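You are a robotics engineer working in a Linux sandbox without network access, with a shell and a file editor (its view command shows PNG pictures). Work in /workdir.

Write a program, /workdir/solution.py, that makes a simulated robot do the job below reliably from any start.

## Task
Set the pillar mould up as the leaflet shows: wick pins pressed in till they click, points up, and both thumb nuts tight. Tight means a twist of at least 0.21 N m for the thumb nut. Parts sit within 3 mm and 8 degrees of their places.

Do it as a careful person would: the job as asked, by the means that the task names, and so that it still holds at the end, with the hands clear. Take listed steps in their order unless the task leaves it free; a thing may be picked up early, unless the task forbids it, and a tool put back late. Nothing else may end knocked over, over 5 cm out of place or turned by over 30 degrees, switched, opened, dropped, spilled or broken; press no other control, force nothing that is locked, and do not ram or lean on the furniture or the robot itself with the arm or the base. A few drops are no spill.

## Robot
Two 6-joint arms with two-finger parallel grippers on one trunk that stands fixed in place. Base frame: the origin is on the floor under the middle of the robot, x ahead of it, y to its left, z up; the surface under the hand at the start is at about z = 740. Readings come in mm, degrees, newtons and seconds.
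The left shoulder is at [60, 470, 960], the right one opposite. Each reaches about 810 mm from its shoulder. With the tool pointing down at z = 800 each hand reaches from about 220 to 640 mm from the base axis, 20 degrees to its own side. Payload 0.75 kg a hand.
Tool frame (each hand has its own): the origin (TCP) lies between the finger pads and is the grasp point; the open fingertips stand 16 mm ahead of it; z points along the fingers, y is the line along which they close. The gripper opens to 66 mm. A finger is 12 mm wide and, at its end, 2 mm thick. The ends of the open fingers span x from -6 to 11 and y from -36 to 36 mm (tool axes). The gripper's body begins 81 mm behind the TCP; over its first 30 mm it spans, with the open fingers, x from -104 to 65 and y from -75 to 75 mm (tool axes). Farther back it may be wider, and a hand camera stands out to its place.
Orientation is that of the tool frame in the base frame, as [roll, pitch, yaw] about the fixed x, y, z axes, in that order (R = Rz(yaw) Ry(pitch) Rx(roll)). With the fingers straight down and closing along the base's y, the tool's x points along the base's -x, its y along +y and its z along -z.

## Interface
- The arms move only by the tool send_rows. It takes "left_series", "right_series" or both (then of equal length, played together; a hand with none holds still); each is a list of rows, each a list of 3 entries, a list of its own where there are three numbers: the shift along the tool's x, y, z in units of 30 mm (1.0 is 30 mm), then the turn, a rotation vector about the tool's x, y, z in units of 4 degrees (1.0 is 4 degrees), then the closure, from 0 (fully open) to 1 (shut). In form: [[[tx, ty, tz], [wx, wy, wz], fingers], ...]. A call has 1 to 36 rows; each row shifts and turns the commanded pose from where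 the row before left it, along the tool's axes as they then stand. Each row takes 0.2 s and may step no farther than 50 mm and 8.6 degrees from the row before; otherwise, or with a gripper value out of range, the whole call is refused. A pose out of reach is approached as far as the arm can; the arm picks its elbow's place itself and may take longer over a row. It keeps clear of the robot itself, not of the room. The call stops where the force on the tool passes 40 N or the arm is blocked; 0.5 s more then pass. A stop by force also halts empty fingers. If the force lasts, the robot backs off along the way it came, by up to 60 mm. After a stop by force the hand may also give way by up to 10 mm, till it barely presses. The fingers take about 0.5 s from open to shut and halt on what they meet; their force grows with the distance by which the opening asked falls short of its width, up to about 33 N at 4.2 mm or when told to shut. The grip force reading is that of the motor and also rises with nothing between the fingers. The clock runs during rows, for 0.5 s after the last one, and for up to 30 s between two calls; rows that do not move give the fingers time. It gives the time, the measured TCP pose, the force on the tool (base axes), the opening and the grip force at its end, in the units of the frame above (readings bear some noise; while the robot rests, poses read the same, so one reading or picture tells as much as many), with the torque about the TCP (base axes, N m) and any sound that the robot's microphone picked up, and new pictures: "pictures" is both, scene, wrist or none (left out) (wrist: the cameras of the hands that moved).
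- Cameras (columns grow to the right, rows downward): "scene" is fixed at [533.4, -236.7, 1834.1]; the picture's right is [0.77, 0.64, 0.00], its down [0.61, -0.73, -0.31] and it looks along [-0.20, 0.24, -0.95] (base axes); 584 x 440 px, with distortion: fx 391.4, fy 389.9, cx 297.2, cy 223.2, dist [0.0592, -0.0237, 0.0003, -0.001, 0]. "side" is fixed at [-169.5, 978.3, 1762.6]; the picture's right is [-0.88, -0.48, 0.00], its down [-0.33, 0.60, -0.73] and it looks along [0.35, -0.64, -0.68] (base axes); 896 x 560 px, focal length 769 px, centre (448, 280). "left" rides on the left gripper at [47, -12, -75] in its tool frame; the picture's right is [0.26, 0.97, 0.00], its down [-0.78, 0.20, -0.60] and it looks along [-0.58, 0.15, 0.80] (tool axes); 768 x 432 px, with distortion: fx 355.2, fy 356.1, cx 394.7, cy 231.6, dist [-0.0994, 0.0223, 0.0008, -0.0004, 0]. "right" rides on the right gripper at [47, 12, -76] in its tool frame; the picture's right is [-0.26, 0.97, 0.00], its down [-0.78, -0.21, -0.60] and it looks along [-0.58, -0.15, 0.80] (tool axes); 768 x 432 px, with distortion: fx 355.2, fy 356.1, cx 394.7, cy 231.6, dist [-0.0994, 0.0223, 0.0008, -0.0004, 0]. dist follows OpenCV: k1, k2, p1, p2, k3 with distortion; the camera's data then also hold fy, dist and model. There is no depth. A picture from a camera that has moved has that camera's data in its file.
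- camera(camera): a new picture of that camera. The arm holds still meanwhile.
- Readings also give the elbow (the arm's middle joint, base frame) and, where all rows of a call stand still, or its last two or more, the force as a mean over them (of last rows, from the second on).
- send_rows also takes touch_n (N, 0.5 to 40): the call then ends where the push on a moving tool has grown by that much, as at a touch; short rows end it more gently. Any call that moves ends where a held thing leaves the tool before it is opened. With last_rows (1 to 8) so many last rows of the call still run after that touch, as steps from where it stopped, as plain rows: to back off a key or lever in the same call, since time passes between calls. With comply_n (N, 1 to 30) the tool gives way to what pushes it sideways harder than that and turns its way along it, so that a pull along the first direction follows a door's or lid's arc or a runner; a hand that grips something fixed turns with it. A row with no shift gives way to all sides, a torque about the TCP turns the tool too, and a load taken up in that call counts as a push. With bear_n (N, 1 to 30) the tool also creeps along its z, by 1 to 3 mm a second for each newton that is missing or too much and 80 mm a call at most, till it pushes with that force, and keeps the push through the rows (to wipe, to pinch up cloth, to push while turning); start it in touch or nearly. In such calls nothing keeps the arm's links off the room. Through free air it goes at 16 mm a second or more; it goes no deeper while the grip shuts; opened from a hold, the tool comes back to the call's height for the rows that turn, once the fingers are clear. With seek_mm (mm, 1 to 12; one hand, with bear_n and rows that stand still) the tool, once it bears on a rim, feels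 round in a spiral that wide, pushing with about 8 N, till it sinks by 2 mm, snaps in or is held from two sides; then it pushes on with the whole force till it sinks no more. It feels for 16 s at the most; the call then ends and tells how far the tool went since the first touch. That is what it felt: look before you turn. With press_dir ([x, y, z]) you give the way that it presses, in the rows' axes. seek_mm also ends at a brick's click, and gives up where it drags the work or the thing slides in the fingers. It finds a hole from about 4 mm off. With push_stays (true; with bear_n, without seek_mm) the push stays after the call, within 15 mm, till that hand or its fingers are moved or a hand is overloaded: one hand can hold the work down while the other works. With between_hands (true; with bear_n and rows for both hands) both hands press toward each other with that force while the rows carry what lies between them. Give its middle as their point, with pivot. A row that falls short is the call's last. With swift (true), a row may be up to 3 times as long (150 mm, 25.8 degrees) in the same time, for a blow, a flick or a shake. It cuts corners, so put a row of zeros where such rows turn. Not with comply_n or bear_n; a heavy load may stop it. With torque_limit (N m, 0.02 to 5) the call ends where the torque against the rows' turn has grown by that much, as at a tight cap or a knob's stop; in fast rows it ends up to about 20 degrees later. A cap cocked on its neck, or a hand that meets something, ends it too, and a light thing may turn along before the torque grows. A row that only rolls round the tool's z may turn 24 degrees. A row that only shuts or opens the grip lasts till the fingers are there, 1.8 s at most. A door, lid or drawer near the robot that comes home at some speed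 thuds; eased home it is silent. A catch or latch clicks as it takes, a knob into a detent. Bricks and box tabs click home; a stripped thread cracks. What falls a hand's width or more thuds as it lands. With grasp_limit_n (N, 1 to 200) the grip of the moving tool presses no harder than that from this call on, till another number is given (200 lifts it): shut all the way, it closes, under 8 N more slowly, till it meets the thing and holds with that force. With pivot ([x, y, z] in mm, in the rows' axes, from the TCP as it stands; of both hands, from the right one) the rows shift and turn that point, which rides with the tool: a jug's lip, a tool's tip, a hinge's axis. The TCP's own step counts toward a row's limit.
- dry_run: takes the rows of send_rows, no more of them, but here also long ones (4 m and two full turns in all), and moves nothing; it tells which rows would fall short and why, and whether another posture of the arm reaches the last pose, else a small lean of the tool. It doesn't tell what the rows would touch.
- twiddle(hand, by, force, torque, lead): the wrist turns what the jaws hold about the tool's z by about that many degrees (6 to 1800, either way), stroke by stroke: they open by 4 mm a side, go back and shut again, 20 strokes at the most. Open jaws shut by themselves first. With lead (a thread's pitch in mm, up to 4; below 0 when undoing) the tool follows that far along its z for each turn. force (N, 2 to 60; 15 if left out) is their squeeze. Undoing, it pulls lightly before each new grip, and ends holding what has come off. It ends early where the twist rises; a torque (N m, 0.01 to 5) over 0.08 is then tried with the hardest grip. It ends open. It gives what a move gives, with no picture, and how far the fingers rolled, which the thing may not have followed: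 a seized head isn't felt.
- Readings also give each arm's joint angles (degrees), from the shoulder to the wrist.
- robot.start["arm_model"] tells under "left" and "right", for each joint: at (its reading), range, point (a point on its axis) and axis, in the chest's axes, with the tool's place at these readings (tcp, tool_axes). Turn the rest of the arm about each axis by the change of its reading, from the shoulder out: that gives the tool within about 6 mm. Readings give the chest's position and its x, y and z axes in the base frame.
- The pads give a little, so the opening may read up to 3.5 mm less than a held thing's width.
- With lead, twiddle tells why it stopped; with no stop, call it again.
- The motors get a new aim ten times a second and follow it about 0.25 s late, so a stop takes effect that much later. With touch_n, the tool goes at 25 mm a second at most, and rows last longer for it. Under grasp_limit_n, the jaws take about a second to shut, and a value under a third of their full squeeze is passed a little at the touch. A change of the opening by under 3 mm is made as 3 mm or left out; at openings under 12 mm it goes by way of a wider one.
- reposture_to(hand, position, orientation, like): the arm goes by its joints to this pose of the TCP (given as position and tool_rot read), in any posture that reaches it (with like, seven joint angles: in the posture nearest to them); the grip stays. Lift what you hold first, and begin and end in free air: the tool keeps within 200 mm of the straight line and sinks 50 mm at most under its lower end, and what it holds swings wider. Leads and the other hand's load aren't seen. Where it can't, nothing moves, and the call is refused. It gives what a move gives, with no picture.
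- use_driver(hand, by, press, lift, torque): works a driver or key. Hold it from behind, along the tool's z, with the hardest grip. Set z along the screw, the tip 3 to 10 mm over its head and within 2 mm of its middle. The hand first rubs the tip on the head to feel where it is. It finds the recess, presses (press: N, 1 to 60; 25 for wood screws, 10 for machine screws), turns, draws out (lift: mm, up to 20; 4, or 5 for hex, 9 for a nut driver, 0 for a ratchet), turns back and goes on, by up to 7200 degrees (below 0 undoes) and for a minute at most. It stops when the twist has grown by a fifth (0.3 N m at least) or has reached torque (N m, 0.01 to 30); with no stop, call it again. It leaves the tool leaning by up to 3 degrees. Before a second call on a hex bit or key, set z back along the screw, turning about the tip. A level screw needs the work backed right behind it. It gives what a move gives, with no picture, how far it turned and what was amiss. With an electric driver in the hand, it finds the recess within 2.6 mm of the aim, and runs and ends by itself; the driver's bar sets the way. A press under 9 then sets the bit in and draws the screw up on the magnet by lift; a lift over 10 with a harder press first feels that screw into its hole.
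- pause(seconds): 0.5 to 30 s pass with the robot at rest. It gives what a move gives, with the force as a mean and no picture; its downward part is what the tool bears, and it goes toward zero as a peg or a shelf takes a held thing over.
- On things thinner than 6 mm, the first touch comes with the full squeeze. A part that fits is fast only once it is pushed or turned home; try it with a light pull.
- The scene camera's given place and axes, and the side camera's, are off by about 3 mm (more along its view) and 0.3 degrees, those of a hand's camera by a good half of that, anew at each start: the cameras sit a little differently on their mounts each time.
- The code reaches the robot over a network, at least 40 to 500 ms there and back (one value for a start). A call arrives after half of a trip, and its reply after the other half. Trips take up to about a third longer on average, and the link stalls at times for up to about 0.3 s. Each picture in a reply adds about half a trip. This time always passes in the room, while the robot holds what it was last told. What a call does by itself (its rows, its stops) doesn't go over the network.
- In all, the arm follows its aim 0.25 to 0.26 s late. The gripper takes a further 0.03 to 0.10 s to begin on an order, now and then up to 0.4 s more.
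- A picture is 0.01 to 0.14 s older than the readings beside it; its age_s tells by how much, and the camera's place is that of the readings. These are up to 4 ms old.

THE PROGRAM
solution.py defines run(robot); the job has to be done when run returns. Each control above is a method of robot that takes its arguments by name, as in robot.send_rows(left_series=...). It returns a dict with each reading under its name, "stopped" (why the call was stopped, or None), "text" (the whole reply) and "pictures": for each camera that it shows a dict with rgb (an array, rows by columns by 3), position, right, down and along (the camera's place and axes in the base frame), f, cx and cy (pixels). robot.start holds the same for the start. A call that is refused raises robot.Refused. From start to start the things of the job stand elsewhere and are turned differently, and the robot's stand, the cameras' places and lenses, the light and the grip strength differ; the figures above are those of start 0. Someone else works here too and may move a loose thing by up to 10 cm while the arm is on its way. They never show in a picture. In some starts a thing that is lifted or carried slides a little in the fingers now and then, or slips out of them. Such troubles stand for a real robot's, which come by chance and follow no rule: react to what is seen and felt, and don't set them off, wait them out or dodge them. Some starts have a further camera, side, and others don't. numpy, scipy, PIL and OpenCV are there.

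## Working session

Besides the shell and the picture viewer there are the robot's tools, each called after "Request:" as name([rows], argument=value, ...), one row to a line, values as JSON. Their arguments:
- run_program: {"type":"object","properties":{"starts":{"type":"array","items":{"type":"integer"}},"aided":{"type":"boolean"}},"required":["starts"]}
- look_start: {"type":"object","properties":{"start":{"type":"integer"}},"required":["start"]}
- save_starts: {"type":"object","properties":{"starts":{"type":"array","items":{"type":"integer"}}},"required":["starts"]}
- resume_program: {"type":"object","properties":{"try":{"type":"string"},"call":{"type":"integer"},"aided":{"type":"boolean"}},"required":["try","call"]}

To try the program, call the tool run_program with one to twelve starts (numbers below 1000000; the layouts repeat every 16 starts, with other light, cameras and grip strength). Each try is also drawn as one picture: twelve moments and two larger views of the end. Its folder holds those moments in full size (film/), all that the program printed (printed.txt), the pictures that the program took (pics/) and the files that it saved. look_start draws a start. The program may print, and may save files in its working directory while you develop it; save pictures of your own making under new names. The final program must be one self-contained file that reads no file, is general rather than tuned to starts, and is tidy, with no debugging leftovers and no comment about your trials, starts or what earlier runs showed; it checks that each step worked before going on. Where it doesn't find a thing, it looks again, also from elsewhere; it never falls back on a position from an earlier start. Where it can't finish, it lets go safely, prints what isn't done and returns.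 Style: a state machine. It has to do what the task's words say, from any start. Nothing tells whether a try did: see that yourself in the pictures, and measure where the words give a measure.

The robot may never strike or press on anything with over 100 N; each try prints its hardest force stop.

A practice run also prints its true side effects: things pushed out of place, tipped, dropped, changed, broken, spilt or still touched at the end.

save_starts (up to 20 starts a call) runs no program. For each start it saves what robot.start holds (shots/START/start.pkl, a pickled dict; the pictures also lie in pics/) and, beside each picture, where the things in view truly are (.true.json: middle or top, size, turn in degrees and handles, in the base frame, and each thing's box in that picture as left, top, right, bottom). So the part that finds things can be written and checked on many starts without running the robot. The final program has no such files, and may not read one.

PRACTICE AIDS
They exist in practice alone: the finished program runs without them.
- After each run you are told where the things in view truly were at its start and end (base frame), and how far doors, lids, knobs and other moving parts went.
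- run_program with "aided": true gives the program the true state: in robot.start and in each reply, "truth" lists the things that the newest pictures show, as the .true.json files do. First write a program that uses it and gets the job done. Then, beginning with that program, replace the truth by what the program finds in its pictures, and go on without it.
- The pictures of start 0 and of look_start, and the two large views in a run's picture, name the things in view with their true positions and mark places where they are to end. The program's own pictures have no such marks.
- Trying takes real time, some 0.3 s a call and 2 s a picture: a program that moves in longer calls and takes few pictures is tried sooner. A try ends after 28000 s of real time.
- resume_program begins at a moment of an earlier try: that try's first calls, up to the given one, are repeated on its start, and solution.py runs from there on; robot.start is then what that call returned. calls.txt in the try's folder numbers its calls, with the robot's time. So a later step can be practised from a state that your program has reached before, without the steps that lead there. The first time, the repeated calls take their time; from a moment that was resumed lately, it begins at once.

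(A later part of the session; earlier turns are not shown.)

```bash
cd /workdir && cat src/45_survey.py src/50_calibrate.py src/55_plan.py
```

```text
# ---------------------------------------------------------------- finding things anywhere on the table

MAP_CORNER, MAP_CELL, MAP_SIZE = np.array([140.0, -680.0]), 4.0, (210, 340)
MAP_POINTS = np.moveaxis(np.indices(MAP_SIZE + (1,))[..., 0], 0, -1) * MAP_CELL + (*MAP_CORNER, TABLE)
COLOUR_TESTS = {RED: ((1, -1, 0), 0.35, 0.6), BLUE: ((-1, 0, 1), 0.6, 1.0), WOOD: ((1, 0, -1), 0.12, 0.28),
                YELLOW: ((0, 1, -1), 0.5, 0.75), DARK: ((-0.33, -0.33, -0.33), 0.15, 0.7)}
PATCHES = {BASE: [(DARK, (0, 0, 17), (145, 45))] + [(RED, (x, 0, 28), (18, 18)) for x in SEAT_X.values()],
           BOARD: [(WOOD, (0, -30, 12), (110, 45)), (BLUE, (0, 45, 34), (138, 11))],
           BLOCK: [(WOOD, (0, 0, z), (80, 25)) for z in (0, 34)],
           **{tube: [(DARK, (0, 0, z), (20, 20)) for z in (10, 85, 85)] for tube in TUBES.values()}}


def blot(size, point_sets):
    """A picture that is 1 except within and just round the hulls of some sets of pixels."""
    mask = np.ones(size, np.uint8)
    for points in point_sets:
        cv2.fillConvexPoly(mask, cv2.convexHull(points.round().astype(np.int32)), 0)
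    return cv2.erode(mask, np.ones((7, 7)))


class Chart:
    """Where some views show which colour, with the known things left out."""

    def __init__(self, views, known):
        self.views, self.shades, self.masks = [], [], []
        solids = [apply(thing.place, solid.corners) for thing in known for solid in thing.model.solids]
        self.free = blot(MAP_SIZE, [((corners[:, :2] - MAP_CORNER) / MAP_CELL)[:, ::-1] for corners in solids])
        for view in views:
            pixels = self.pixels(view, 0)[45:140, 30:310]
            if view.shows(pixels).sum() > 500:
                table = np.percentile(view.colours(pixels[view.shows(pixels)]), 65, axis=0)
                self.views.append(view)
                self.shades.append(np.log((cv2.GaussianBlur(view.rgb, (0, 0), 0.8) + 5) / (table + 5)).astype(np.float32))
                outlines = [view.project(apply(inv(view.place), corners)) for corners in solids + view.robot_parts]
                self.masks.append(np.where(blot(view.rgb.shape[:2], outlines), 1, np.nan))

    @staticmethod
    def pixels(view, height):
        return view.project(apply(inv(view.place), MAP_POINTS + (0, 0, height))).astype(np.float32)

    def layer(self, colour, height):
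        """For each cell, how surely all views that see it show the colour at that height."""
        weights, low, high = COLOUR_TESTS[colour]
        layers = [cv2.remap(np.clip((shade @ weights - low) / (high - low), 0, 1) * mask, self.pixels(view, height), None,
                            cv2.INTER_LINEAR, borderValue=np.nan) for view, shade, mask in zip(self.views, self.shades, self.masks)]
        return np.nan_to_num(np.fmin.reduce(layers)).astype(np.float32)

    def candidates(self, model, least):
        """Places where the model's coloured patches stand out from what is round them, the plainest first."""
        patches = PATCHES[model]
        layers = [self.layer(colour, middle[2]) for colour, middle, _ in patches]
        line = np.arange(-int(model.radius / MAP_CELL) - 4, int(model.radius / MAP_CELL) + 5) * MAP_CELL
        yaws, scores = np.arange(0, model.period if np.ptp(patches[0][2]) else 1, 3), []
        for yaw in yaws:
            points, score = (box(line, line, [0]) @ rot_z(yaw)).reshape(len(line), len(line), 3), 0
            for layer, (_, middle, half) in zip(layers, patches):
                outside = (np.abs(points - middle)[..., :2] - half).max(-1)
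                inner, outer = outside <= 0, np.abs(outside - 10) <= 5
                score += cv2.filter2D(layer, -1, inner / inner.sum() - outer / outer.sum()) / len(patches)
            scores.append(score)
        best = np.max(scores, 0) * self.free
        peaks = np.argwhere((best > least) & (best == cv2.dilate(best, np.ones((15, 15)))))
        return [pose(MAP_POINTS[i, j], rot_z(yaws[np.argmax([score[i, j] for score in scores])]))
                for i, j in sorted(peaks, key=lambda peak: -best[tuple(peak)])]


def leaflet_candidates(view):
    """Places that suit the leaflet, which stands beyond the work with its page towards the robot."""
    guess = inv(view.place) @ pose((750, 0, TABLE), rot_z(-90))
    start = sweep(view, guess, LEAFLET.marks, [], 300, range(-36, 37, 3))
    fit = fit_outline(view, start, LEAFLET.marks, [], start, (10, 10, 5, 2, 0.5, 3))
    return [at_height(levelled(view.place @ fit.pose), TABLE)] * fit.good(0.5, 60)


def table_bounds(view, things):
    """The part of the table that can be used: from where things stand out to the first line across the picture."""
    def spare(first, last, outward, most):
        steps = np.arange(2, max(most, 12), 2.0)
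        points = np.linspace((*first, TABLE), (*last, TABLE), 60) + steps[:, None, None] * outward
        pixels = view.project(apply(inv(view.place), points))
        colours = view.colours(pixels, 0.8)
        change = np.abs(colours[4:] - colours[:-4]).sum(2) + 99 * ~view.shows(pixels[4:])
        return steps[2 + np.argmax(np.r_[np.median(change, axis=1) > 10, True])]

    corners = np.vstack([apply(thing.place, thing.model.solids[0].corners)[:, :2] for thing in things])
    (near, right), (far, left) = corners.min(0), corners.max(0)
    return np.array([(near - spare((near, right), (near, left), -X_AXIS, 65), right - spare((near, right), (far, right), -Y_AXIS, 550 + right)),
                     (far, left + spare((near, left), (far, left), Y_AXIS, 550 - left))])


# ---------------------------------------------------------------- calibration

OFFSET_SPREAD = np.array([1.0, 0.5, 0.5, 3.0, 2.0, 4.0])


def fit_mount(view, mount):
    """The camera's pose in the tool, corrected so that the open fingers stand where the picture shows them."""
    cam_tool, parts = inv(mount), fingers(FULL_OPENING)
    start = sweep(view, cam_tool, parts[:2], [(cam_tool, part) for part in parts[2:]], 7)
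    return fit_outline(view, start, parts[:2], [(start, part) for part in parts[2:]], cam_tool,
                       (3, 3, 3, 0.01, 0.01, 0.01), (20, 12, 7, 4, 2.5))


def solve_offsets(arm, sightings, rough):
    """Joint offsets that make all sightings (joints, fit) of a thing agree, and that thing's place."""
    floor = np.diag([0.4, 0.4, 0.4, 0.1, 0.1, 0.1]) ** 2
    weights = [np.linalg.cholesky(np.linalg.inv(fit.spread + floor)).T for _, fit in sightings]

    def place(values):
        return rough @ pose(values[6:9], rot_z(values[9]))

    def misses(values):
        seen = [arm.forward(joints + values[:6]) @ arm.mount @ fit.pose for joints, fit in sightings]
        return np.concatenate([weight @ twist_of(inv(one) @ place(values)) for weight, one in zip(weights, seen)]
                              + [values / np.r_[OFFSET_SPREAD, 5, 5, 1.5, 1.5]])

    values = least_squares(misses, np.r_[arm.offsets, np.zeros(4)], loss="soft_l1", f_scale=2).x
    return values[:6], place(values)


# ---------------------------------------------------------------- where the base has to stand

TRAIL = 250.0
FOOTPRINT = np.vstack([box(np.linspace(-145, 145, 11), (-45, 45), [0]), box((-145, 145), (-15, 15), [0])])[:, :2]


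class Site:
    """A place on the base that takes a part or, with no part given, where a nut is to be tightened."""

    def __init__(self, part, x, z):
        self.part, self.seat, self.done = part, pose((x, 0, z)), False


def leaflet_steps():
    return [[Site(PIN, x, PLATE_TOP) for x in SEAT_X.values()],
            [Site(TUBES[kind], x, PLATE_TOP) for kind, x in SEAT_X.items()],
            [Site(BAR, 0, SHOULDER)],
            [Site(WASHER, x, SHOULDER + BAR.height) for x in POST_X],
            [Site(NUT, x, NUT_START) for x in POST_X],
            [Site(None, x, NUT_START) for x in POST_X]]


def spots(stands, points):
    """Where points (x, y) of the base lie, for each of its stands (x, y, yaw)."""
    turned = np.exp(1j * np.radians(stands[:, 2:])) * (np.asarray(points) @ (1, 1j))
    return stands[:, None, :2] + np.stack([turned.real, turned.imag], -1)


def stand_of(base):
    return np.array([[*base.position[:2], yaw_of(base.place)]])


def stand_pose(stand):
    return pose((stand[0], stand[1], TABLE), rot_z(stand[2]))


def within_reach(arm, points, height, tilt=0.0, askew=0.0, spare=0.0):
    """Which points (x, y) the tool gets to, when it leans by tilt along a line askew to the arm."""
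    distance, back = np.linalg.norm(points - arm.shoulder[:2], axis=-1), HAND * np.sin(np.radians(tilt))
    rise = height + HAND * np.cos(np.radians(tilt)) - arm.shoulder[2]
    return distance ** 2 + back ** 2 - 2 * distance * back * np.abs(np.cos(np.radians(askew))) + rise ** 2 < (ARM_SPAN - spare) ** 2


class FloorMap:
    """Distance from the given things and from the bounds of the room's things, for points of the table."""

    def __init__(self, room, things):
        self.space = np.minimum(MAP_POINTS[..., :2] - room.bounds[0], room.bounds[1] - MAP_POINTS[..., :2]).min(2) + 10
        for thing in things:
            outline = Shape(np.vstack([thing.model.solids[0].corners * (1, 1, 0) + (0, 0, z) for z in (-500, 500)]))
            self.space = np.minimum(self.space, outline.distance(apply(inv(levelled(thing.place)), MAP_POINTS)))

    def __call__(self, points):
        index = np.clip(((points - MAP_CORNER) / MAP_CELL + 0.5).astype(int), 0, np.array(MAP_SIZE) - 1)
        return self.space[index[..., 0], index[..., 1]]


def beside_base(stands, points):
    """Distance from the base's plate, of a point for each stand or of many points for one stand."""
    local = ((points[..., :2] - stands[:, :2]) @ (1, 1j)) * np.exp(-1j * np.radians(stands[:, 2]))
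    return np.hypot(np.maximum(np.abs(local.real) - 145, 0), np.maximum(np.abs(local.imag) - 45, 0))


def pulled(stands, post, direction, length):
    """Stands after a straight pull at a post, in a direction from its outward axis. The base trails behind."""
    outward = stands[:, 2] + 90 - 90 * np.sign(post)
    rest = 2 * np.degrees(np.arctan(np.tan(np.radians(direction) / 2) * np.exp(-length / TRAIL)))
    first, along, last = (np.exp(1j * np.radians(outward + angle)) for angle in (0, direction, direction - rest))
    shift = np.abs(post) * (first - last) + length * along
    return stands + np.c_[shift.real, shift.imag, np.broadcast_to(direction - rest, len(stands))]


class StandPlanner:
    """Searches for pulls at the posts that bring the open sites into reach of the arms that serve them."""

    def __init__(self, room, arms, steps):
        self.room, self.arms, self.steps = room, arms, steps
        self.start = stand_of(room.base)
        self.floor = FloorMap(room, room.of(BLOCK, BOARD, LEAFLET))
        self.loose = [thing for thing in room.things if isinstance(thing.model, Part) and not thing.carrier]

    def ease(self, stands, site, spare=0.0):
        """How well a site can be served at each stand: 0 if not at all, 1 with an upright tool."""
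        part = site.part or NUT
        points = spots(stands, [site.seat[:2, 3]])[:, 0]
        height = TABLE + site.seat[2, 3] + part.grip
        sources = np.array([thing.position[:2] for thing in self.room.spare(part)]).reshape(-1, 2)
        ease = np.zeros(len(stands))
        for arm in self.arms:
            handy = not site.part or np.all((sources[:, 1] * arm.mirror < 0) | within_reach(arm, sources, TABLE + 120))
            away = points - arm.shoulder[:2]
            askew = np.degrees(np.arctan2(away[:, 1], away[:, 0])) - stands[:, 2] if part is BAR else 0
            for tilt in np.arange(0, part.tilt + 1 if site.part else 1, 5):
                worth = (1 - tilt / 100) * (1 if handy else 0 if part is PIN else 0.4)
                ease = np.maximum(ease, worth * within_reach(arm, points, height + part.hover(tilt), tilt, askew, spare))
        return ease

    def worth(self, stands, spare):
        total, open_way = np.zeros(len(stands)), np.ones(len(stands), bool)
        for step in self.steps:
            eases = np.array([self.ease(stands, site, spare) for site in step])
            total += open_way * eases.sum(0)
            open_way &= eases.all(0)
        return total - self.way_back(stands) / 400

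    def way_back(self, stands):
        """How far the base will have to be pulled later, for the arm at the parts board to reach both posts."""
        arm = min(self.arms, key=lambda arm: norm(arm.shoulder - self.room.board.position))
        far = np.linalg.norm(spots(stands, [(x, 0) for x in POST_X]) - arm.shoulder[:2], axis=2).max(1)
        return np.maximum(far - ARM_SPAN, 0) * (self.steps[-1][0].part is not None)

    def headroom(self, stands, post):
        """Distance of a post from the leaflet, at the height of the gripper's body."""
        points = np.c_[spots(stands, [(post, 0)])[:, 0], np.full(len(stands), TABLE + 170)]
        return LEAFLET.solids[0].distance(apply(inv(self.room.leaflet.place), points))

    def graspable(self, stands, post):
        points = spots(stands, [(post, 0)])[:, 0]
        return np.array([within_reach(arm, points, TABLE + POST_TOP + 35, 35) for arm in self.arms]).T & (self.headroom(stands, post) > 70)[:, None]

    def grazed(self, stands):
        """A bit for each loose thing that is in the base's way."""
        bits = np.zeros(len(stands), int)
        for number, thing in enumerate(self.loose):
            needed = min(0.6 * thing.model.width + 18, beside_base(self.start, thing.position)[0] - 3)
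            bits |= (beside_base(stands, thing.position) < needed) << number
        return bits

    def spread(self, stands, grazed):
        """Every stand after one more pull, as rows of x, y, yaw, grazed things, parent, post, direction, length."""
        margin, found = min(15, self.floor(spots(self.start, FOOTPRINT)).min() - 4), [np.zeros((0, 8))]
        for post in POST_X:
            parents, directions = (grid.ravel() for grid in np.meshgrid(np.arange(len(stands)), np.arange(-120, 121, 15)))
            hands, bits = self.graspable(stands, post)[parents], grazed[parents]
            for length in range(15, 250, 15):
                alive = hands.any(1)
                parents, directions, hands, bits = parents[alive], directions[alive], hands[alive], bits[alive]
                after = pulled(stands[parents], post, directions, length)
                hands &= self.graspable(after, post) & (self.floor(spots(after, FOOTPRINT)).min(1) > margin)[:, None]
                bits |= self.grazed(after)
                found.append(np.c_[after, bits, parents, np.full(len(bits), post), directions, np.full(len(bits), length)][hands.any(1)])
        return np.vstack(found)

    def search(self, depth=4, beam=2500):
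        """The best pulls (post, direction, length), and the loose things that stand in their way."""
        stands, grazed, costs, plans = self.start, np.zeros(1, int), np.zeros(1), [[]]
        best, limit = (self.worth(stands, 0)[0], [], 0), sum(len(step) for step in self.steps)
        tolls = np.array([0.4 * bin(bits).count("1") for bits in range(1 << len(self.loose))])
        for _ in range(depth):
            rows = self.spread(stands, grazed) if limit - costs.min() - 0.3 > best[0] else []
            if not len(rows):
                break
            cost = costs[rows[:, 4].astype(int)] + 0.3 + rows[:, 7] / 2000 + 0.1 * (rows[:, 6] / 120) ** 4
            cost += 0.1 * np.clip(1 - self.floor(spots(rows[:, :3], FOOTPRINT)).min(1) / 35, 0, 1)
            burden = cost + tolls[rows[:, 3].astype(int)]
            score = (self.worth(rows[:, :3], 4) + self.worth(rows[:, :3], 14)) / 2 - burden
            order = np.argsort(-score)
            cells = np.c_[rows[order, :2] // 15, rows[order, 2] % 360 // 8] @ (1, 200, 40000)
            keep = order[np.sort(np.unique(cells, return_index=True)[1])]
            keep = np.r_[keep[:beam // 2], keep[beam // 2::2 * len(keep) // beam + 1]]
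            plans = [plans[int(row[4])] + [tuple(row[5:])] for row in rows[keep]]
            stands, grazed, costs = rows[keep, :3], rows[keep, 3].astype(int), cost[keep]
            if score[keep[0]] > best[0]:
                best = (score[keep[0]], plans[0], grazed[0])
        return best[1], [thing for number, thing in enumerate(self.loose) if best[2] >> number & 1]

    def track(self, pulls):
        """The stands that the base passes through."""
        stands = self.start
        for post, direction, length in pulls:
            stands = np.vstack([stands] + [pulled(stands[-1:], post, direction, part) for part in np.linspace(0, length, 12)[1:]])
        return stands
```

```bash
cd /workdir && cat src/60_skills.py
```

```text
# ---------------------------------------------------------------- picking, placing, pulling and tightening

TILTS = (0, 5, 10, 15, 20, 25, 30, 35, 40, 45)
LOOK_HEIGHT, NEAREST, FARTHEST = 45.0, 200.0, 850.0
TIGHT, TIGHT_ENOUGH = 0.40, 0.29


def rest_pose(arm, swing=0.0):
    return pose(arm.shoulder + 175 * heading(swing * arm.mirror) + (0, 0, 100), pointing(swing * arm.mirror))


def pinch(height, yaw, tilt):
    """The tool's pose when the middle of its pads is at this height on the z axis."""
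    axes = pointing(yaw, tilt)
    return pose(np.array([0, 0, height]) - axes @ (2, 0, 8), axes)


def jaw_gap(width):
    return min(width + 22, FULL_OPENING)


def next_aim(middle, misses, leeway):
    """Where best to try for an opening that should be near middle, after misses at these places."""
    def catch(points):
        return 0.95 / (1 + (np.linalg.norm((points[:, None] - aims)[..., :2], axis=2) / leeway) ** 6)

    line = np.linspace(-3, 3, 25) * leeway
    aims = box(line, line, [0]) + middle
    odds = np.exp(-((aims - middle) ** 2).sum(1) / leeway ** 2) * (1 - catch(np.reshape(misses, (-1, 3)))).prod(0)
    return aims[(catch(aims) @ odds).argmax()]


class Move:
    """How an arm takes a thing, with the tool's poses in the thing's frame before the grip and after it."""

    def __init__(self, arm, thing, take, held):
        self.arm, self.thing, self.take, self.held = arm, thing, take, held


class Hands:
    """What the two arms can do with the things in the room."""

    def __init__(self, robot):
        self.robot, self.room, self.views = robot, Room(), []
        self.arms = self.left, self.right = Arm(robot, "left"), Arm(robot, "right")

    def park(self, arm, swing=0.0):
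        if norm(arm.tool[:3, 3] - rest_pose(arm, swing)[:3, 3]) > 60:
            self.room.travel(arm, rest_pose(arm, swing))

    def travel(self, arm, goal):
        self.park(self.left if arm is self.right else self.right)
        self.room.travel(arm, goal)

    def nearest_arms(self, point):
        return sorted(self.arms, key=lambda arm: norm(point[:2] - arm.shoulder[:2]))

    def best_spin(self, arm, thing, place, grasp, opening, lift, margin=2.0):
        """The best turn of a grasp round the thing at place that keeps the tool clear and in reach up to lift, or None."""
        options, jaws, part = [], fingers(opening), thing.model
        for yaw in np.arange(0, 360, part.period):
            tool = place @ pose(rotation=rot_z(yaw)) @ grasp
            if arm.reaches(tool, margin) and arm.reaches(raised(tool, lift), 0.75 * margin):
                space = min(self.room.clearance(arm, raised(tool, up), jaws, [thing])
                            for up in (max(24 - part.grip, 0), lift / 2, lift))
                if space > margin - 1:
                    options.append((60 / np.clip(space, 1, 20) + (arm.solve(tool)[5] / 70) ** 2, yaw))
        return pose(rotation=rot_z(min(options)[1])) if options else None

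    def takes(self, arm, thing, tilts, place=None):
        """Ways to take a thing from a place, the most upright first.

        A far tube with flat sides may be taken short of its axis, and askew, so that it turns as the jaws shut.
        """
        part, place = thing.model, levelled(thing.place) if place is None else place
        yaw, shorts, skews = {90: (0, (0, 11), (0, 10, -10, 20, -20)), 60: (30, (0, 6), (0, 8, -8))}.get(part.period, (0, [0], [0]))
        for tilt in tilts:
            for short, skew in itertools.product(shorts, skews) if tilt > 40 else [(0, 0)]:
                take, held = (pose(-short * heading(yaw + extra)) @ pinch(part.grip - 8, yaw + extra, tilt) for extra in (skew, 0))
                spin = self.best_spin(arm, thing, place, take, jaw_gap(part.width), LOOK_HEIGHT)
                if spin is not None:
                    yield Move(arm, thing, spin @ take, spin @ held)
                    break

    def can_land(self, move, goal, lift):
        return self.best_spin(move.arm, move.thing, goal, move.held, move.thing.model.width + 10, lift) is not None

    def landing(self, arm, goal, lift):
        """How to turn the load, as it now sits between the fingers, to bring it down to goal from lift above it."""
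        return self.best_spin(arm, arm.load, goal, inv(arm.hold), arm.load.model.width + 8, lift, 0.2)

    def sight(self, arm, thing, view=None):
        if not self.room.sight(view or arm.look(), arm, thing):
            raise Trouble("the %s is not where it was" % thing.model.name)

    def viewpoints(self, arm, target):
        """Poses of the tool from which its camera looks at a point, each from another side."""
        for swing, tilts in ((0, (15, 30, 45)), (-40, (-10, 5, 20, 35)), (-85, (15, 0, 30)), (40, (20, 5, 35)), (85, (-10, 5, 20))):
            for share, tilt, distance in itertools.product((1, 0.8, 0.6, 0.4, 0.2), tilts, (300, 360, 430)):
                axes = pointing(bearing(target - arm.shoulder) + swing * share, tilt)
                goal = pose(target - axes @ (unit((-0.4, -0.11 * arm.mirror, 0.9)) * distance + arm.mount[:3, 3]), axes)
                if (goal[2, 3] > TABLE + 125 and arm.reaches(goal, 3)
                        and self.room.clearance(arm, goal, fingers(FULL_OPENING), [arm.load], arm.cargo) > 45):
                    yield goal
                    break

    def inspect(self, thing, arm, **how):
        """Goes to see a thing whole, from elsewhere if need be. Tells whether it was found."""
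        for goal in itertools.islice(self.viewpoints(arm, thing.position + (0, 0, 30)), 2):
            self.travel(arm, goal)
            self.views.append(arm.look())
            if self.room.sight(self.views[-1], arm, thing, share=thing.model.plainness, **how):
                return True
        return False

    def overview(self, swing=0.0):
        """A picture of the fixed camera, with the arms out of its way."""
        for arm in self.arms:
            self.park(arm, swing)
        self.views.append(View(self.robot.camera(camera="scene")["pictures"]["scene"], self.left.bulk() + self.right.bulk()))
        return self.views[-1]

    def search(self, thing):
        """Goes to the places where the recent views show something like the thing, till it is found."""
        alike = [other for other in self.room.inventory if PATCHES.get(other.model) == PATCHES.get(thing.model) and not other.carrier]
        tried = []
        while not thing.known:
            places = [place for place in Chart(self.views, self.room.things).candidates(thing.model, 0.2)
                      if place[0, 3] > NEAREST and all(norm(place[:2, 3] - spot) > 25 for spot in tried)
                      and any(norm((place[:3, 3] - arm.shoulder)[:2]) < FARTHEST for arm in self.arms)]
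            if not places or len(tried) > 6:
                raise Trouble("the %s was not found" % thing.model.name)
            tried.append(places[0][:2, 3])
            arm = self.nearest_arms(tried[-1])[0]
            for goal in itertools.islice(self.viewpoints(arm, apply(places[0], (0, 0, 40))), 1):
                self.travel(arm, goal)
                self.views.append(arm.look())
                self.room.identify(self.views[-1], arm, alike, places[0])

    def back_off(self, arm):
        """Lifts a hand clear of the work. It keeps hold of its load, and lets go of anything else."""
        if arm.tool[2, 3] < TABLE + 230:
            arm.press(arm.tool, 0)
            if not arm.load:
                arm.grip(max(arm.opening + 12 * (arm.closure == 1), 20))
            rises = [rise for rise in range(10, 130 if arm.load else 70, 10) if arm.reaches(raised(arm.tool, rise), 1)]
            arm.glide(raised(arm.tool, max(rises, default=0)), 6)

    def check_hold(self, arm, view, backdrop=True):
        """Finds how the load sits between the fingers. A pin's swing shows only against a plain backdrop."""
        prior, pads = inv(arm.mount) @ arm.hold, inv(arm.hold) @ pose((2, 0, 10), rot((90, 0, 0)))
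        if arm.load.model is PIN:
            fit = fit_held_pin(view, prior, pads, pin_end(view, prior, inv(view.place) @ self.room.base.place) if backdrop else None)
        else:
            for turns in (range(-12, 13, 3), range(-60, 61, 4)):
                fit = fit_between_pads(view, prior, pads, arm.load.model.marks, self.room.covers(view, arm, arm.load), 2, turns)
                if fit.good(0.7, 15):
                    break
        if fit.good(0.5, 15):
            arm.hold = arm.mount @ fit.pose
        return fit

    def pick(self, move):
        arm, thing, part = move.arm, move.thing, move.thing.model
        arm.grip(FULL_OPENING)
        self.travel(arm, raised(levelled(thing.place) @ move.take, LOOK_HEIGHT))
        view = arm.look()
        if part is PIN:
            self.sight(arm, thing.carrier, view)
        self.sight(arm, thing, view)
        arm.closure = 1 - jaw_gap(part.width) / FULL_OPENING
        above = raised(levelled(thing.place) @ move.take, 28)
        arm.glide(above, 8)
        arm.settle(above, across=1.5, along=3)
        self.sight(arm, thing)
        if thing.carrier or part.grip > 20:
            arm.glide(raised(thing.place @ move.take, 3), 6)
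            arm.settle(thing.place @ move.take, across=0.8, along=1.0)
        else:
            arm.touch_down(thing.place @ move.take, 15)
        arm.grip(0)
        if not arm.holds(part.width):
            raise Trouble("the fingers missed the %s" % part.name)
        arm.load = thing
        arm.hold = from_twist(twist_of(inv(arm.tool) @ thing.place @ move.take) * (1, 0, 1, 0, 1, 0)) @ inv(move.held)
        arm.glide(pose(thing.place[:3, 2] * part.lift) @ arm.tool, 5)

    def let_go(self, arm, rise):
        width = arm.load.model.width
        arm.press(arm.tool, 0)
        arm.grip(width + 10)
        arm.glide(raised(arm.tool, rise), 8)

    def set_down(self, arm, spot):
        thing, spin = arm.load, self.landing(arm, spot, 35)
        if spin is None:
            raise Trouble("the %s cannot be set down there" % thing.model.name)
        self.travel(arm, raised(spot @ spin, 35) @ inv(arm.hold))
        self.check_hold(arm, arm.look())
        on_table = spot[2, 3] == TABLE
        if not arm.touch_down(spot @ spin @ inv(arm.hold), 15 if on_table else 33):
            raise Trouble("something is in the way of the %s" % thing.model.name)
        if on_table:
            thing.put(at_height(levelled(arm.tool @ arm.hold), TABLE))
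        self.let_go(arm, 35)
        self.sight(arm, thing)

    def hover(self, arm, base, seat):
        """Holds the load over its seat, or the bar beside it, and finds both.

        Gives the seat, turned to suit the arm, or None if no turn does.
        """
        part, spin, goal = arm.load.model, None, None
        for _ in range(5):
            lift, last = part.hover(-np.degrees(np.arcsin(arm.hold[0, 2]))), goal
            if spin is None or not arm.reaches(raised(base.place @ seat @ spin, lift) @ inv(arm.hold)):
                spin = self.landing(arm, base.place @ seat, lift)
            if spin is None:
                return None
            goal = raised(base.place @ seat @ spin, lift) @ inv(arm.hold)
            if part is BAR:
                goal = next(filter(arm.reaches, (goal @ pose((0, aside * arm.mirror, 0)) for aside in (36, -36))), goal)
            if last is not None and norm(((goal - arm.tool) @ arm.hold)[:3, 3] * (1, 1, 0.5)) < (3 if part is PIN else 6):
                break
            self.travel(arm, goal)
            arm.settle(goal, arm.hold[:3, 3], 2, 3)
            view = arm.look()
            if not self.room.sight(view, arm, base) and part not in TUBES.values():
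                raise Trouble("the base is not where it was")
            if part in (WASHER, NUT):
                self.room.refine(view, arm, base, [STUDS[int(seat[0, 3] > 0)]], (0.7, 0.7, 0.2, 0.02, 0.02, 0.1))
            self.check_hold(arm, view)
        return seat @ spin

    def draw_near(self, arm, base, seat):
        """Lowers the load from a high hover, and looks again. Tells whether it has kept its place between the fingers."""
        hold = arm.hold
        arm.glide(raised(base.place @ seat, arm.load.model.entry + 16) @ inv(hold), 6)
        view = arm.look()
        self.check_hold(arm, view, backdrop=False)
        self.room.refine(view, arm, base, BASE.marks, (0.7, 0.7, 0.3, 0.05, 0.05, 0.2))
        if norm(arm.hold[:3, 3] - hold[:3, 3]) < 1.5:
            arm.hold = hold
        return arm.hold is hold

    def probe(self, arm, door):
        """Lowers the load's foot gently through door. Tells how far it got below it."""
        part, foot, goal, level = arm.load.model, arm.hold[:3, 3], door @ inv(arm.hold), door[2, 3]
        arm.clicked = False
        arm.glide(arm.swung(goal, foot, level + 9), 3)
        for floor, across, heights in ((6, part.leeway / 3, [4.5]), (3, part.leeway / 2, [0.5, -3])):
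            arm.line_up(goal, foot, level + floor, across, across / 2 if part is BAR else 0.8)
            depth = level - arm.swing(foot, *(level + height for height in heights))
        return depth if depth > 4.5 else level - arm.swing(foot, level - 5.5, level - 7.5)

    def sink(self, arm, door):
        """Lowers the load from door to its seat, and looks whether it is there."""
        part = arm.load.model
        home = at_height(arm.tool, (door @ inv(arm.hold))[2, 3] - part.entry)
        arm.glide(raised(home, 2 if part is WASHER else 0), 3, False)
        self.check_hold(arm, arm.look())
        miss = (inv(door) @ arm.tool @ arm.hold)[:3, 3]
        return norm(miss[:2]) < 6 and miss[2] + part.entry < (13 if part is WASHER else 6.5)

    def click(self, arm, door):
        """Presses a pin home. It is pressed hard only once it is in its bore, where it cannot swing away."""
        goal = door @ inv(arm.hold)
        for force, depth in ((1, 0.8), (2, 2), (3, 2.8), (4, 3.5), (6, 3.5), (8, 3.5), (10, 3.5), (12, 3.5)):
            if not arm.clicked and depth < goal[2, 3] - arm.tool[2, 3] < 21:
                arm.press(goal, force)
        return arm.clicked

    def fit(self, arm, base, site):
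        """Sets the load on its site on the base, and tells whether it went on.

        The camera judges distance worst, so the height at which a miss comes to rest corrects the aim along its ray.
        """
        part, misses = arm.load.model, []
        for _ in range(9):
            seat = self.hover(arm, base, site)
            if seat is None:
                return False
            above, ray = arm.tool, (arm.tool @ arm.mount - raised(base.place @ seat, part.entry))[:3, 3]
            if part.hover(0) > 100 and not self.draw_near(arm, base, seat) and part is PIN:
                continue
            seen = raised(base.place @ seat, part.entry)
            rise = np.clip(0.7 * max((miss[2] for miss in misses[-3:]), default=0), -1.5, 1.5) * (part is not BAR)
            door = pose(next_aim(ray / ray[2] * rise, misses, part.leeway)) @ seen
            depth = self.probe(arm, door)
            misses.append((arm.tool @ arm.hold - seen)[:3, 3])
            if self.click(arm, door) if part is PIN else depth > (0.5 if part.leeway > 2 else 4) and self.sink(arm, door):
                arm.load.put(seat, base)
                self.let_go(arm, max(POST_TOP - seat[2, 3] - part.grip + 25, 30))
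                return True
            arm.glide(at_height(arm.tool, above[2, 3]), 6)
        return False

    def pull(self, base, post, direction, length):
        """Slides the base by one of its posts, with a pad behind the post where that can be done."""
        def path(height, yaw, tilt):
            return [stand_pose(pulled(stand_of(base), post, direction, part)[0]) @ pose((post, 0, 0)) @ pinch(height, yaw, tilt)
                    for part in np.linspace(0, length + 3, int(length / 7) + 2)]

        nuts = [nut for nut in self.room.of(NUT) if nut.carrier is base and abs(nut.seat[0, 3] - post) < 10]
        handles = [(nuts[0].seat[2, 3] + 9, NUT.width)] if nuts else [(78, 17.8), (129, 8)]
        options, force = [], unit(heading(direction) * (1, 0.4, 0))
        for arm, (height, width), tilt, yaw in itertools.product(self.arms, handles, (0, 15, 30, 45), range(0, 360, 15)):
            tools, rise = path(height, yaw, tilt), POST_TOP + 25 - height
            checks = [raised(tools[0], rise), raised(tools[-1], rise), tools[0], tools[len(tools) // 2], tools[-1]]
            if all(arm.reaches(tool, 2) for tool in checks) and np.ptp([arm.solve(tool)[5] for tool in checks]) < 150:
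                jaws, riders = fingers(width + 18), [thing for thing in self.room.things if base in (thing, thing.carrier)]
                space = min(self.room.clearance(arm, tools[0], jaws, [base] + nuts),
                            *(self.room.clearance(arm, tool, jaws, riders) - 10 for tool in checks))
                if space > 2:
                    cost = tilt / 20 + height / 50 + (arm.solve(checks[3])[5] / 110) ** 2 + 10 / min(space, 10)
                    options.append((cost + 5 * (force @ heading(yaw)) ** 2, arm, width, rise, (height, yaw, tilt)))
        if not options:
            return False
        _, arm, width, rise, grasp = min(options, key=lambda option: option[0])
        arm.grip(FULL_OPENING)
        self.travel(arm, raised(path(*grasp)[0], rise))
        self.sight(arm, base)
        tools, tool_base = path(*grasp), inv(path(*grasp)[0]) @ base.place
        arm.grip(width + 18)
        arm.settle(raised(tools[0], rise), across=2.5, along=5)
        arm.glide(raised(tools[0], 2), 8)
        arm.settle(tools[0], across=1.2, along=2)
        arm.grip(0)
        lag = lead = np.zeros(6)
        for leg in [tools[first:first + 5] for first in range(1, len(tools), 5)] + [tools[-1:] * 2]:
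            if not arm.holds(width) or norm(arm.jacobian(arm.joints)[:3] @ lag) > 50:
                break
            arm.follow(np.linspace(lead, lag, len(leg) + 1)[1:] + [arm.solve(tool) for tool in leg], False)
            lead, lag = lag, lag + 0.8 * (arm.solve(leg[-1]) - arm.joints)
            base.place = at_height(levelled(arm.tool @ tool_base), TABLE)
        arm.press(arm.tool, 0)
        arm.grip(width + 18)
        arm.glide(raised(arm.tool, rise), 8)
        arm.grip(FULL_OPENING)
        if not self.inspect(base, arm, radius=16, turns=range(-24, 25, 2), pivot=pose((post, 0, 0))):
            raise Trouble("the base is not where it was pulled to")
        return True

    def free_roll(self, arm, nut):
        """The longest run of tool poses round a nut that is in reach and clear, in the clockwise order."""
        tools = [levelled(nut.place) @ pose((0, 0, NUT.grip), pointing(yaw)) for yaw in range(0, 360, 10)]
        tools.sort(key=lambda tool: arm.mirror * arm.solve(tool)[5])
        riders = [thing for thing in self.room.things if nut.carrier in (thing, thing.carrier)]
        runs = itertools.groupby(tools, lambda tool: arm.reaches(raised(tool, 30), 1.5) and abs(arm.solve(tool)[5]) < 158
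                                 and self.room.clearance(arm, tool, [], riders) > 20)
        return max([list(run) for clear, run in runs if clear], key=len, default=[])

    def wring(self, arm, room):
        """Turns on in small steps, by room at most, till the twist is ample or the pads slip. Tells the greatest twist."""
        twists, most = [0, 0], 0
        for _ in range(int(min(room, 50) / 1.5)):
            arm.roll(1.5, 1)
            twists.append(arm.twist)
            most = max(most, np.mean(twists[-3:]))
            if most >= TIGHT or most >= max(TIGHT_ENOUGH, np.mean(twists[-3:]) + 0.05):
                break
        return most

    def tighten(self, arm, nut):
        """Screws a nut down, stroke by stroke, till it bears the wanted twist in two different grips.

        The fingers do not follow it all the way down, as they would then meet the bar.
        """
        tools = self.free_roll(arm, nut)
        stroke, axes = 10.0 * (len(tools) - 1), tools[0][:3, :3]
        arm.grip(FULL_OPENING)
        self.travel(arm, raised(tools[0], 30))
        view = arm.look()
        self.sight(arm, nut.carrier, view)
        self.sight(arm, nut, view)
        goal = pose(nut.position + (0, 0, NUT.grip + 1), axes)
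        arm.settle(raised(goal, 28), across=2.5, along=4)
        arm.grip(NUT.width + 14)
        arm.glide(raised(goal, 3), 6)
        arm.settle(goal)
        first, firm_grips = arm.joints[5], 0
        for _ in range(int(3600 / stroke) + 3):
            arm.grip(0)
            if not arm.holds(NUT.width):
                raise Trouble("the fingers missed the thumb nut")
            arm.press(arm.tool, 1)
            free = not firm_grips and arm.roll(stroke - 20, 10, torque_limit=0.15) and arm.twist < 0.15
            twist = 0 if free else self.wring(arm, stroke - arm.mirror * (arm.joints[5] - first))
            if free:
                arm.press(arm.tool, 0)
            arm.grip(NUT.width + 14)
            firm_grips = (firm_grips + 1) * (twist >= TIGHT_ENOUGH)
            if firm_grips == 2:
                arm.glide(raised(arm.tool, 35), 8)
                nut.put(at_height(nut.seat, NUT_HOME), nut.carrier)
                return
            if arm.tool[2, 3] < goal[2, 3] - 3.5:
                arm.settle(at_height(arm.tool, goal[2, 3] - 1.5), across=1.2)
            turned = arm.mirror * (arm.joints[5] - first)
            arm.roll(60 * (firm_grips and turned < 30) - turned, 23)
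        raise Trouble("the thumb nut did not get tight")

    def calibrate(self, arm, base):
        """Looks at the base from several sides, to learn how far the arm's readings are off."""
        mounts, sightings, rough = [], [], base.place
        for goal in list(self.viewpoints(arm, base.position + (0, 0, 30))):
            self.travel(arm, goal)
            view = arm.look()
            mounts += [fit.pose for fit in [fit_mount(view, arm.mount)] if fit.good()]
            if mounts:
                arm.mount = inv(pose(np.median(mounts, axis=0)[:3, 3], mounts[0][:3, :3]))
            covers, prior, fits = self.room.covers(view, arm, base), inv(arm.tool @ arm.mount) @ base.place, []
            for turn in (0,) if sightings else (0, 180):
                start = sweep(view, prior, BASE.marks[:3], covers, *((15, (0,)) if sightings else (60, turn + np.arange(-8, 9, 4))))
                fits.append(fit_outline(view, start, BASE.marks, covers, start, (30, 30, 10, 3, 3, 5), (20, 12, 7, 4, 2.5)))
            fit = max(fits, key=lambda fit: fit.only((0, 2)).share)
            if fit.good(0.75, 100) and fit.only((0, 2)).good(0.7):
                sightings.append((arm.joints, fit))
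                self.views += [view] * (len(sightings) > 2)
                if abs(wrap(yaw_of(view.place @ fit.pose) - yaw_of(rough))) > 90:
                    rough = rough @ pose(rotation=rot_z(180))
                arm.offsets, base.place = solve_offsets(arm, sightings, rough)
        return len(sightings) >= 3
```

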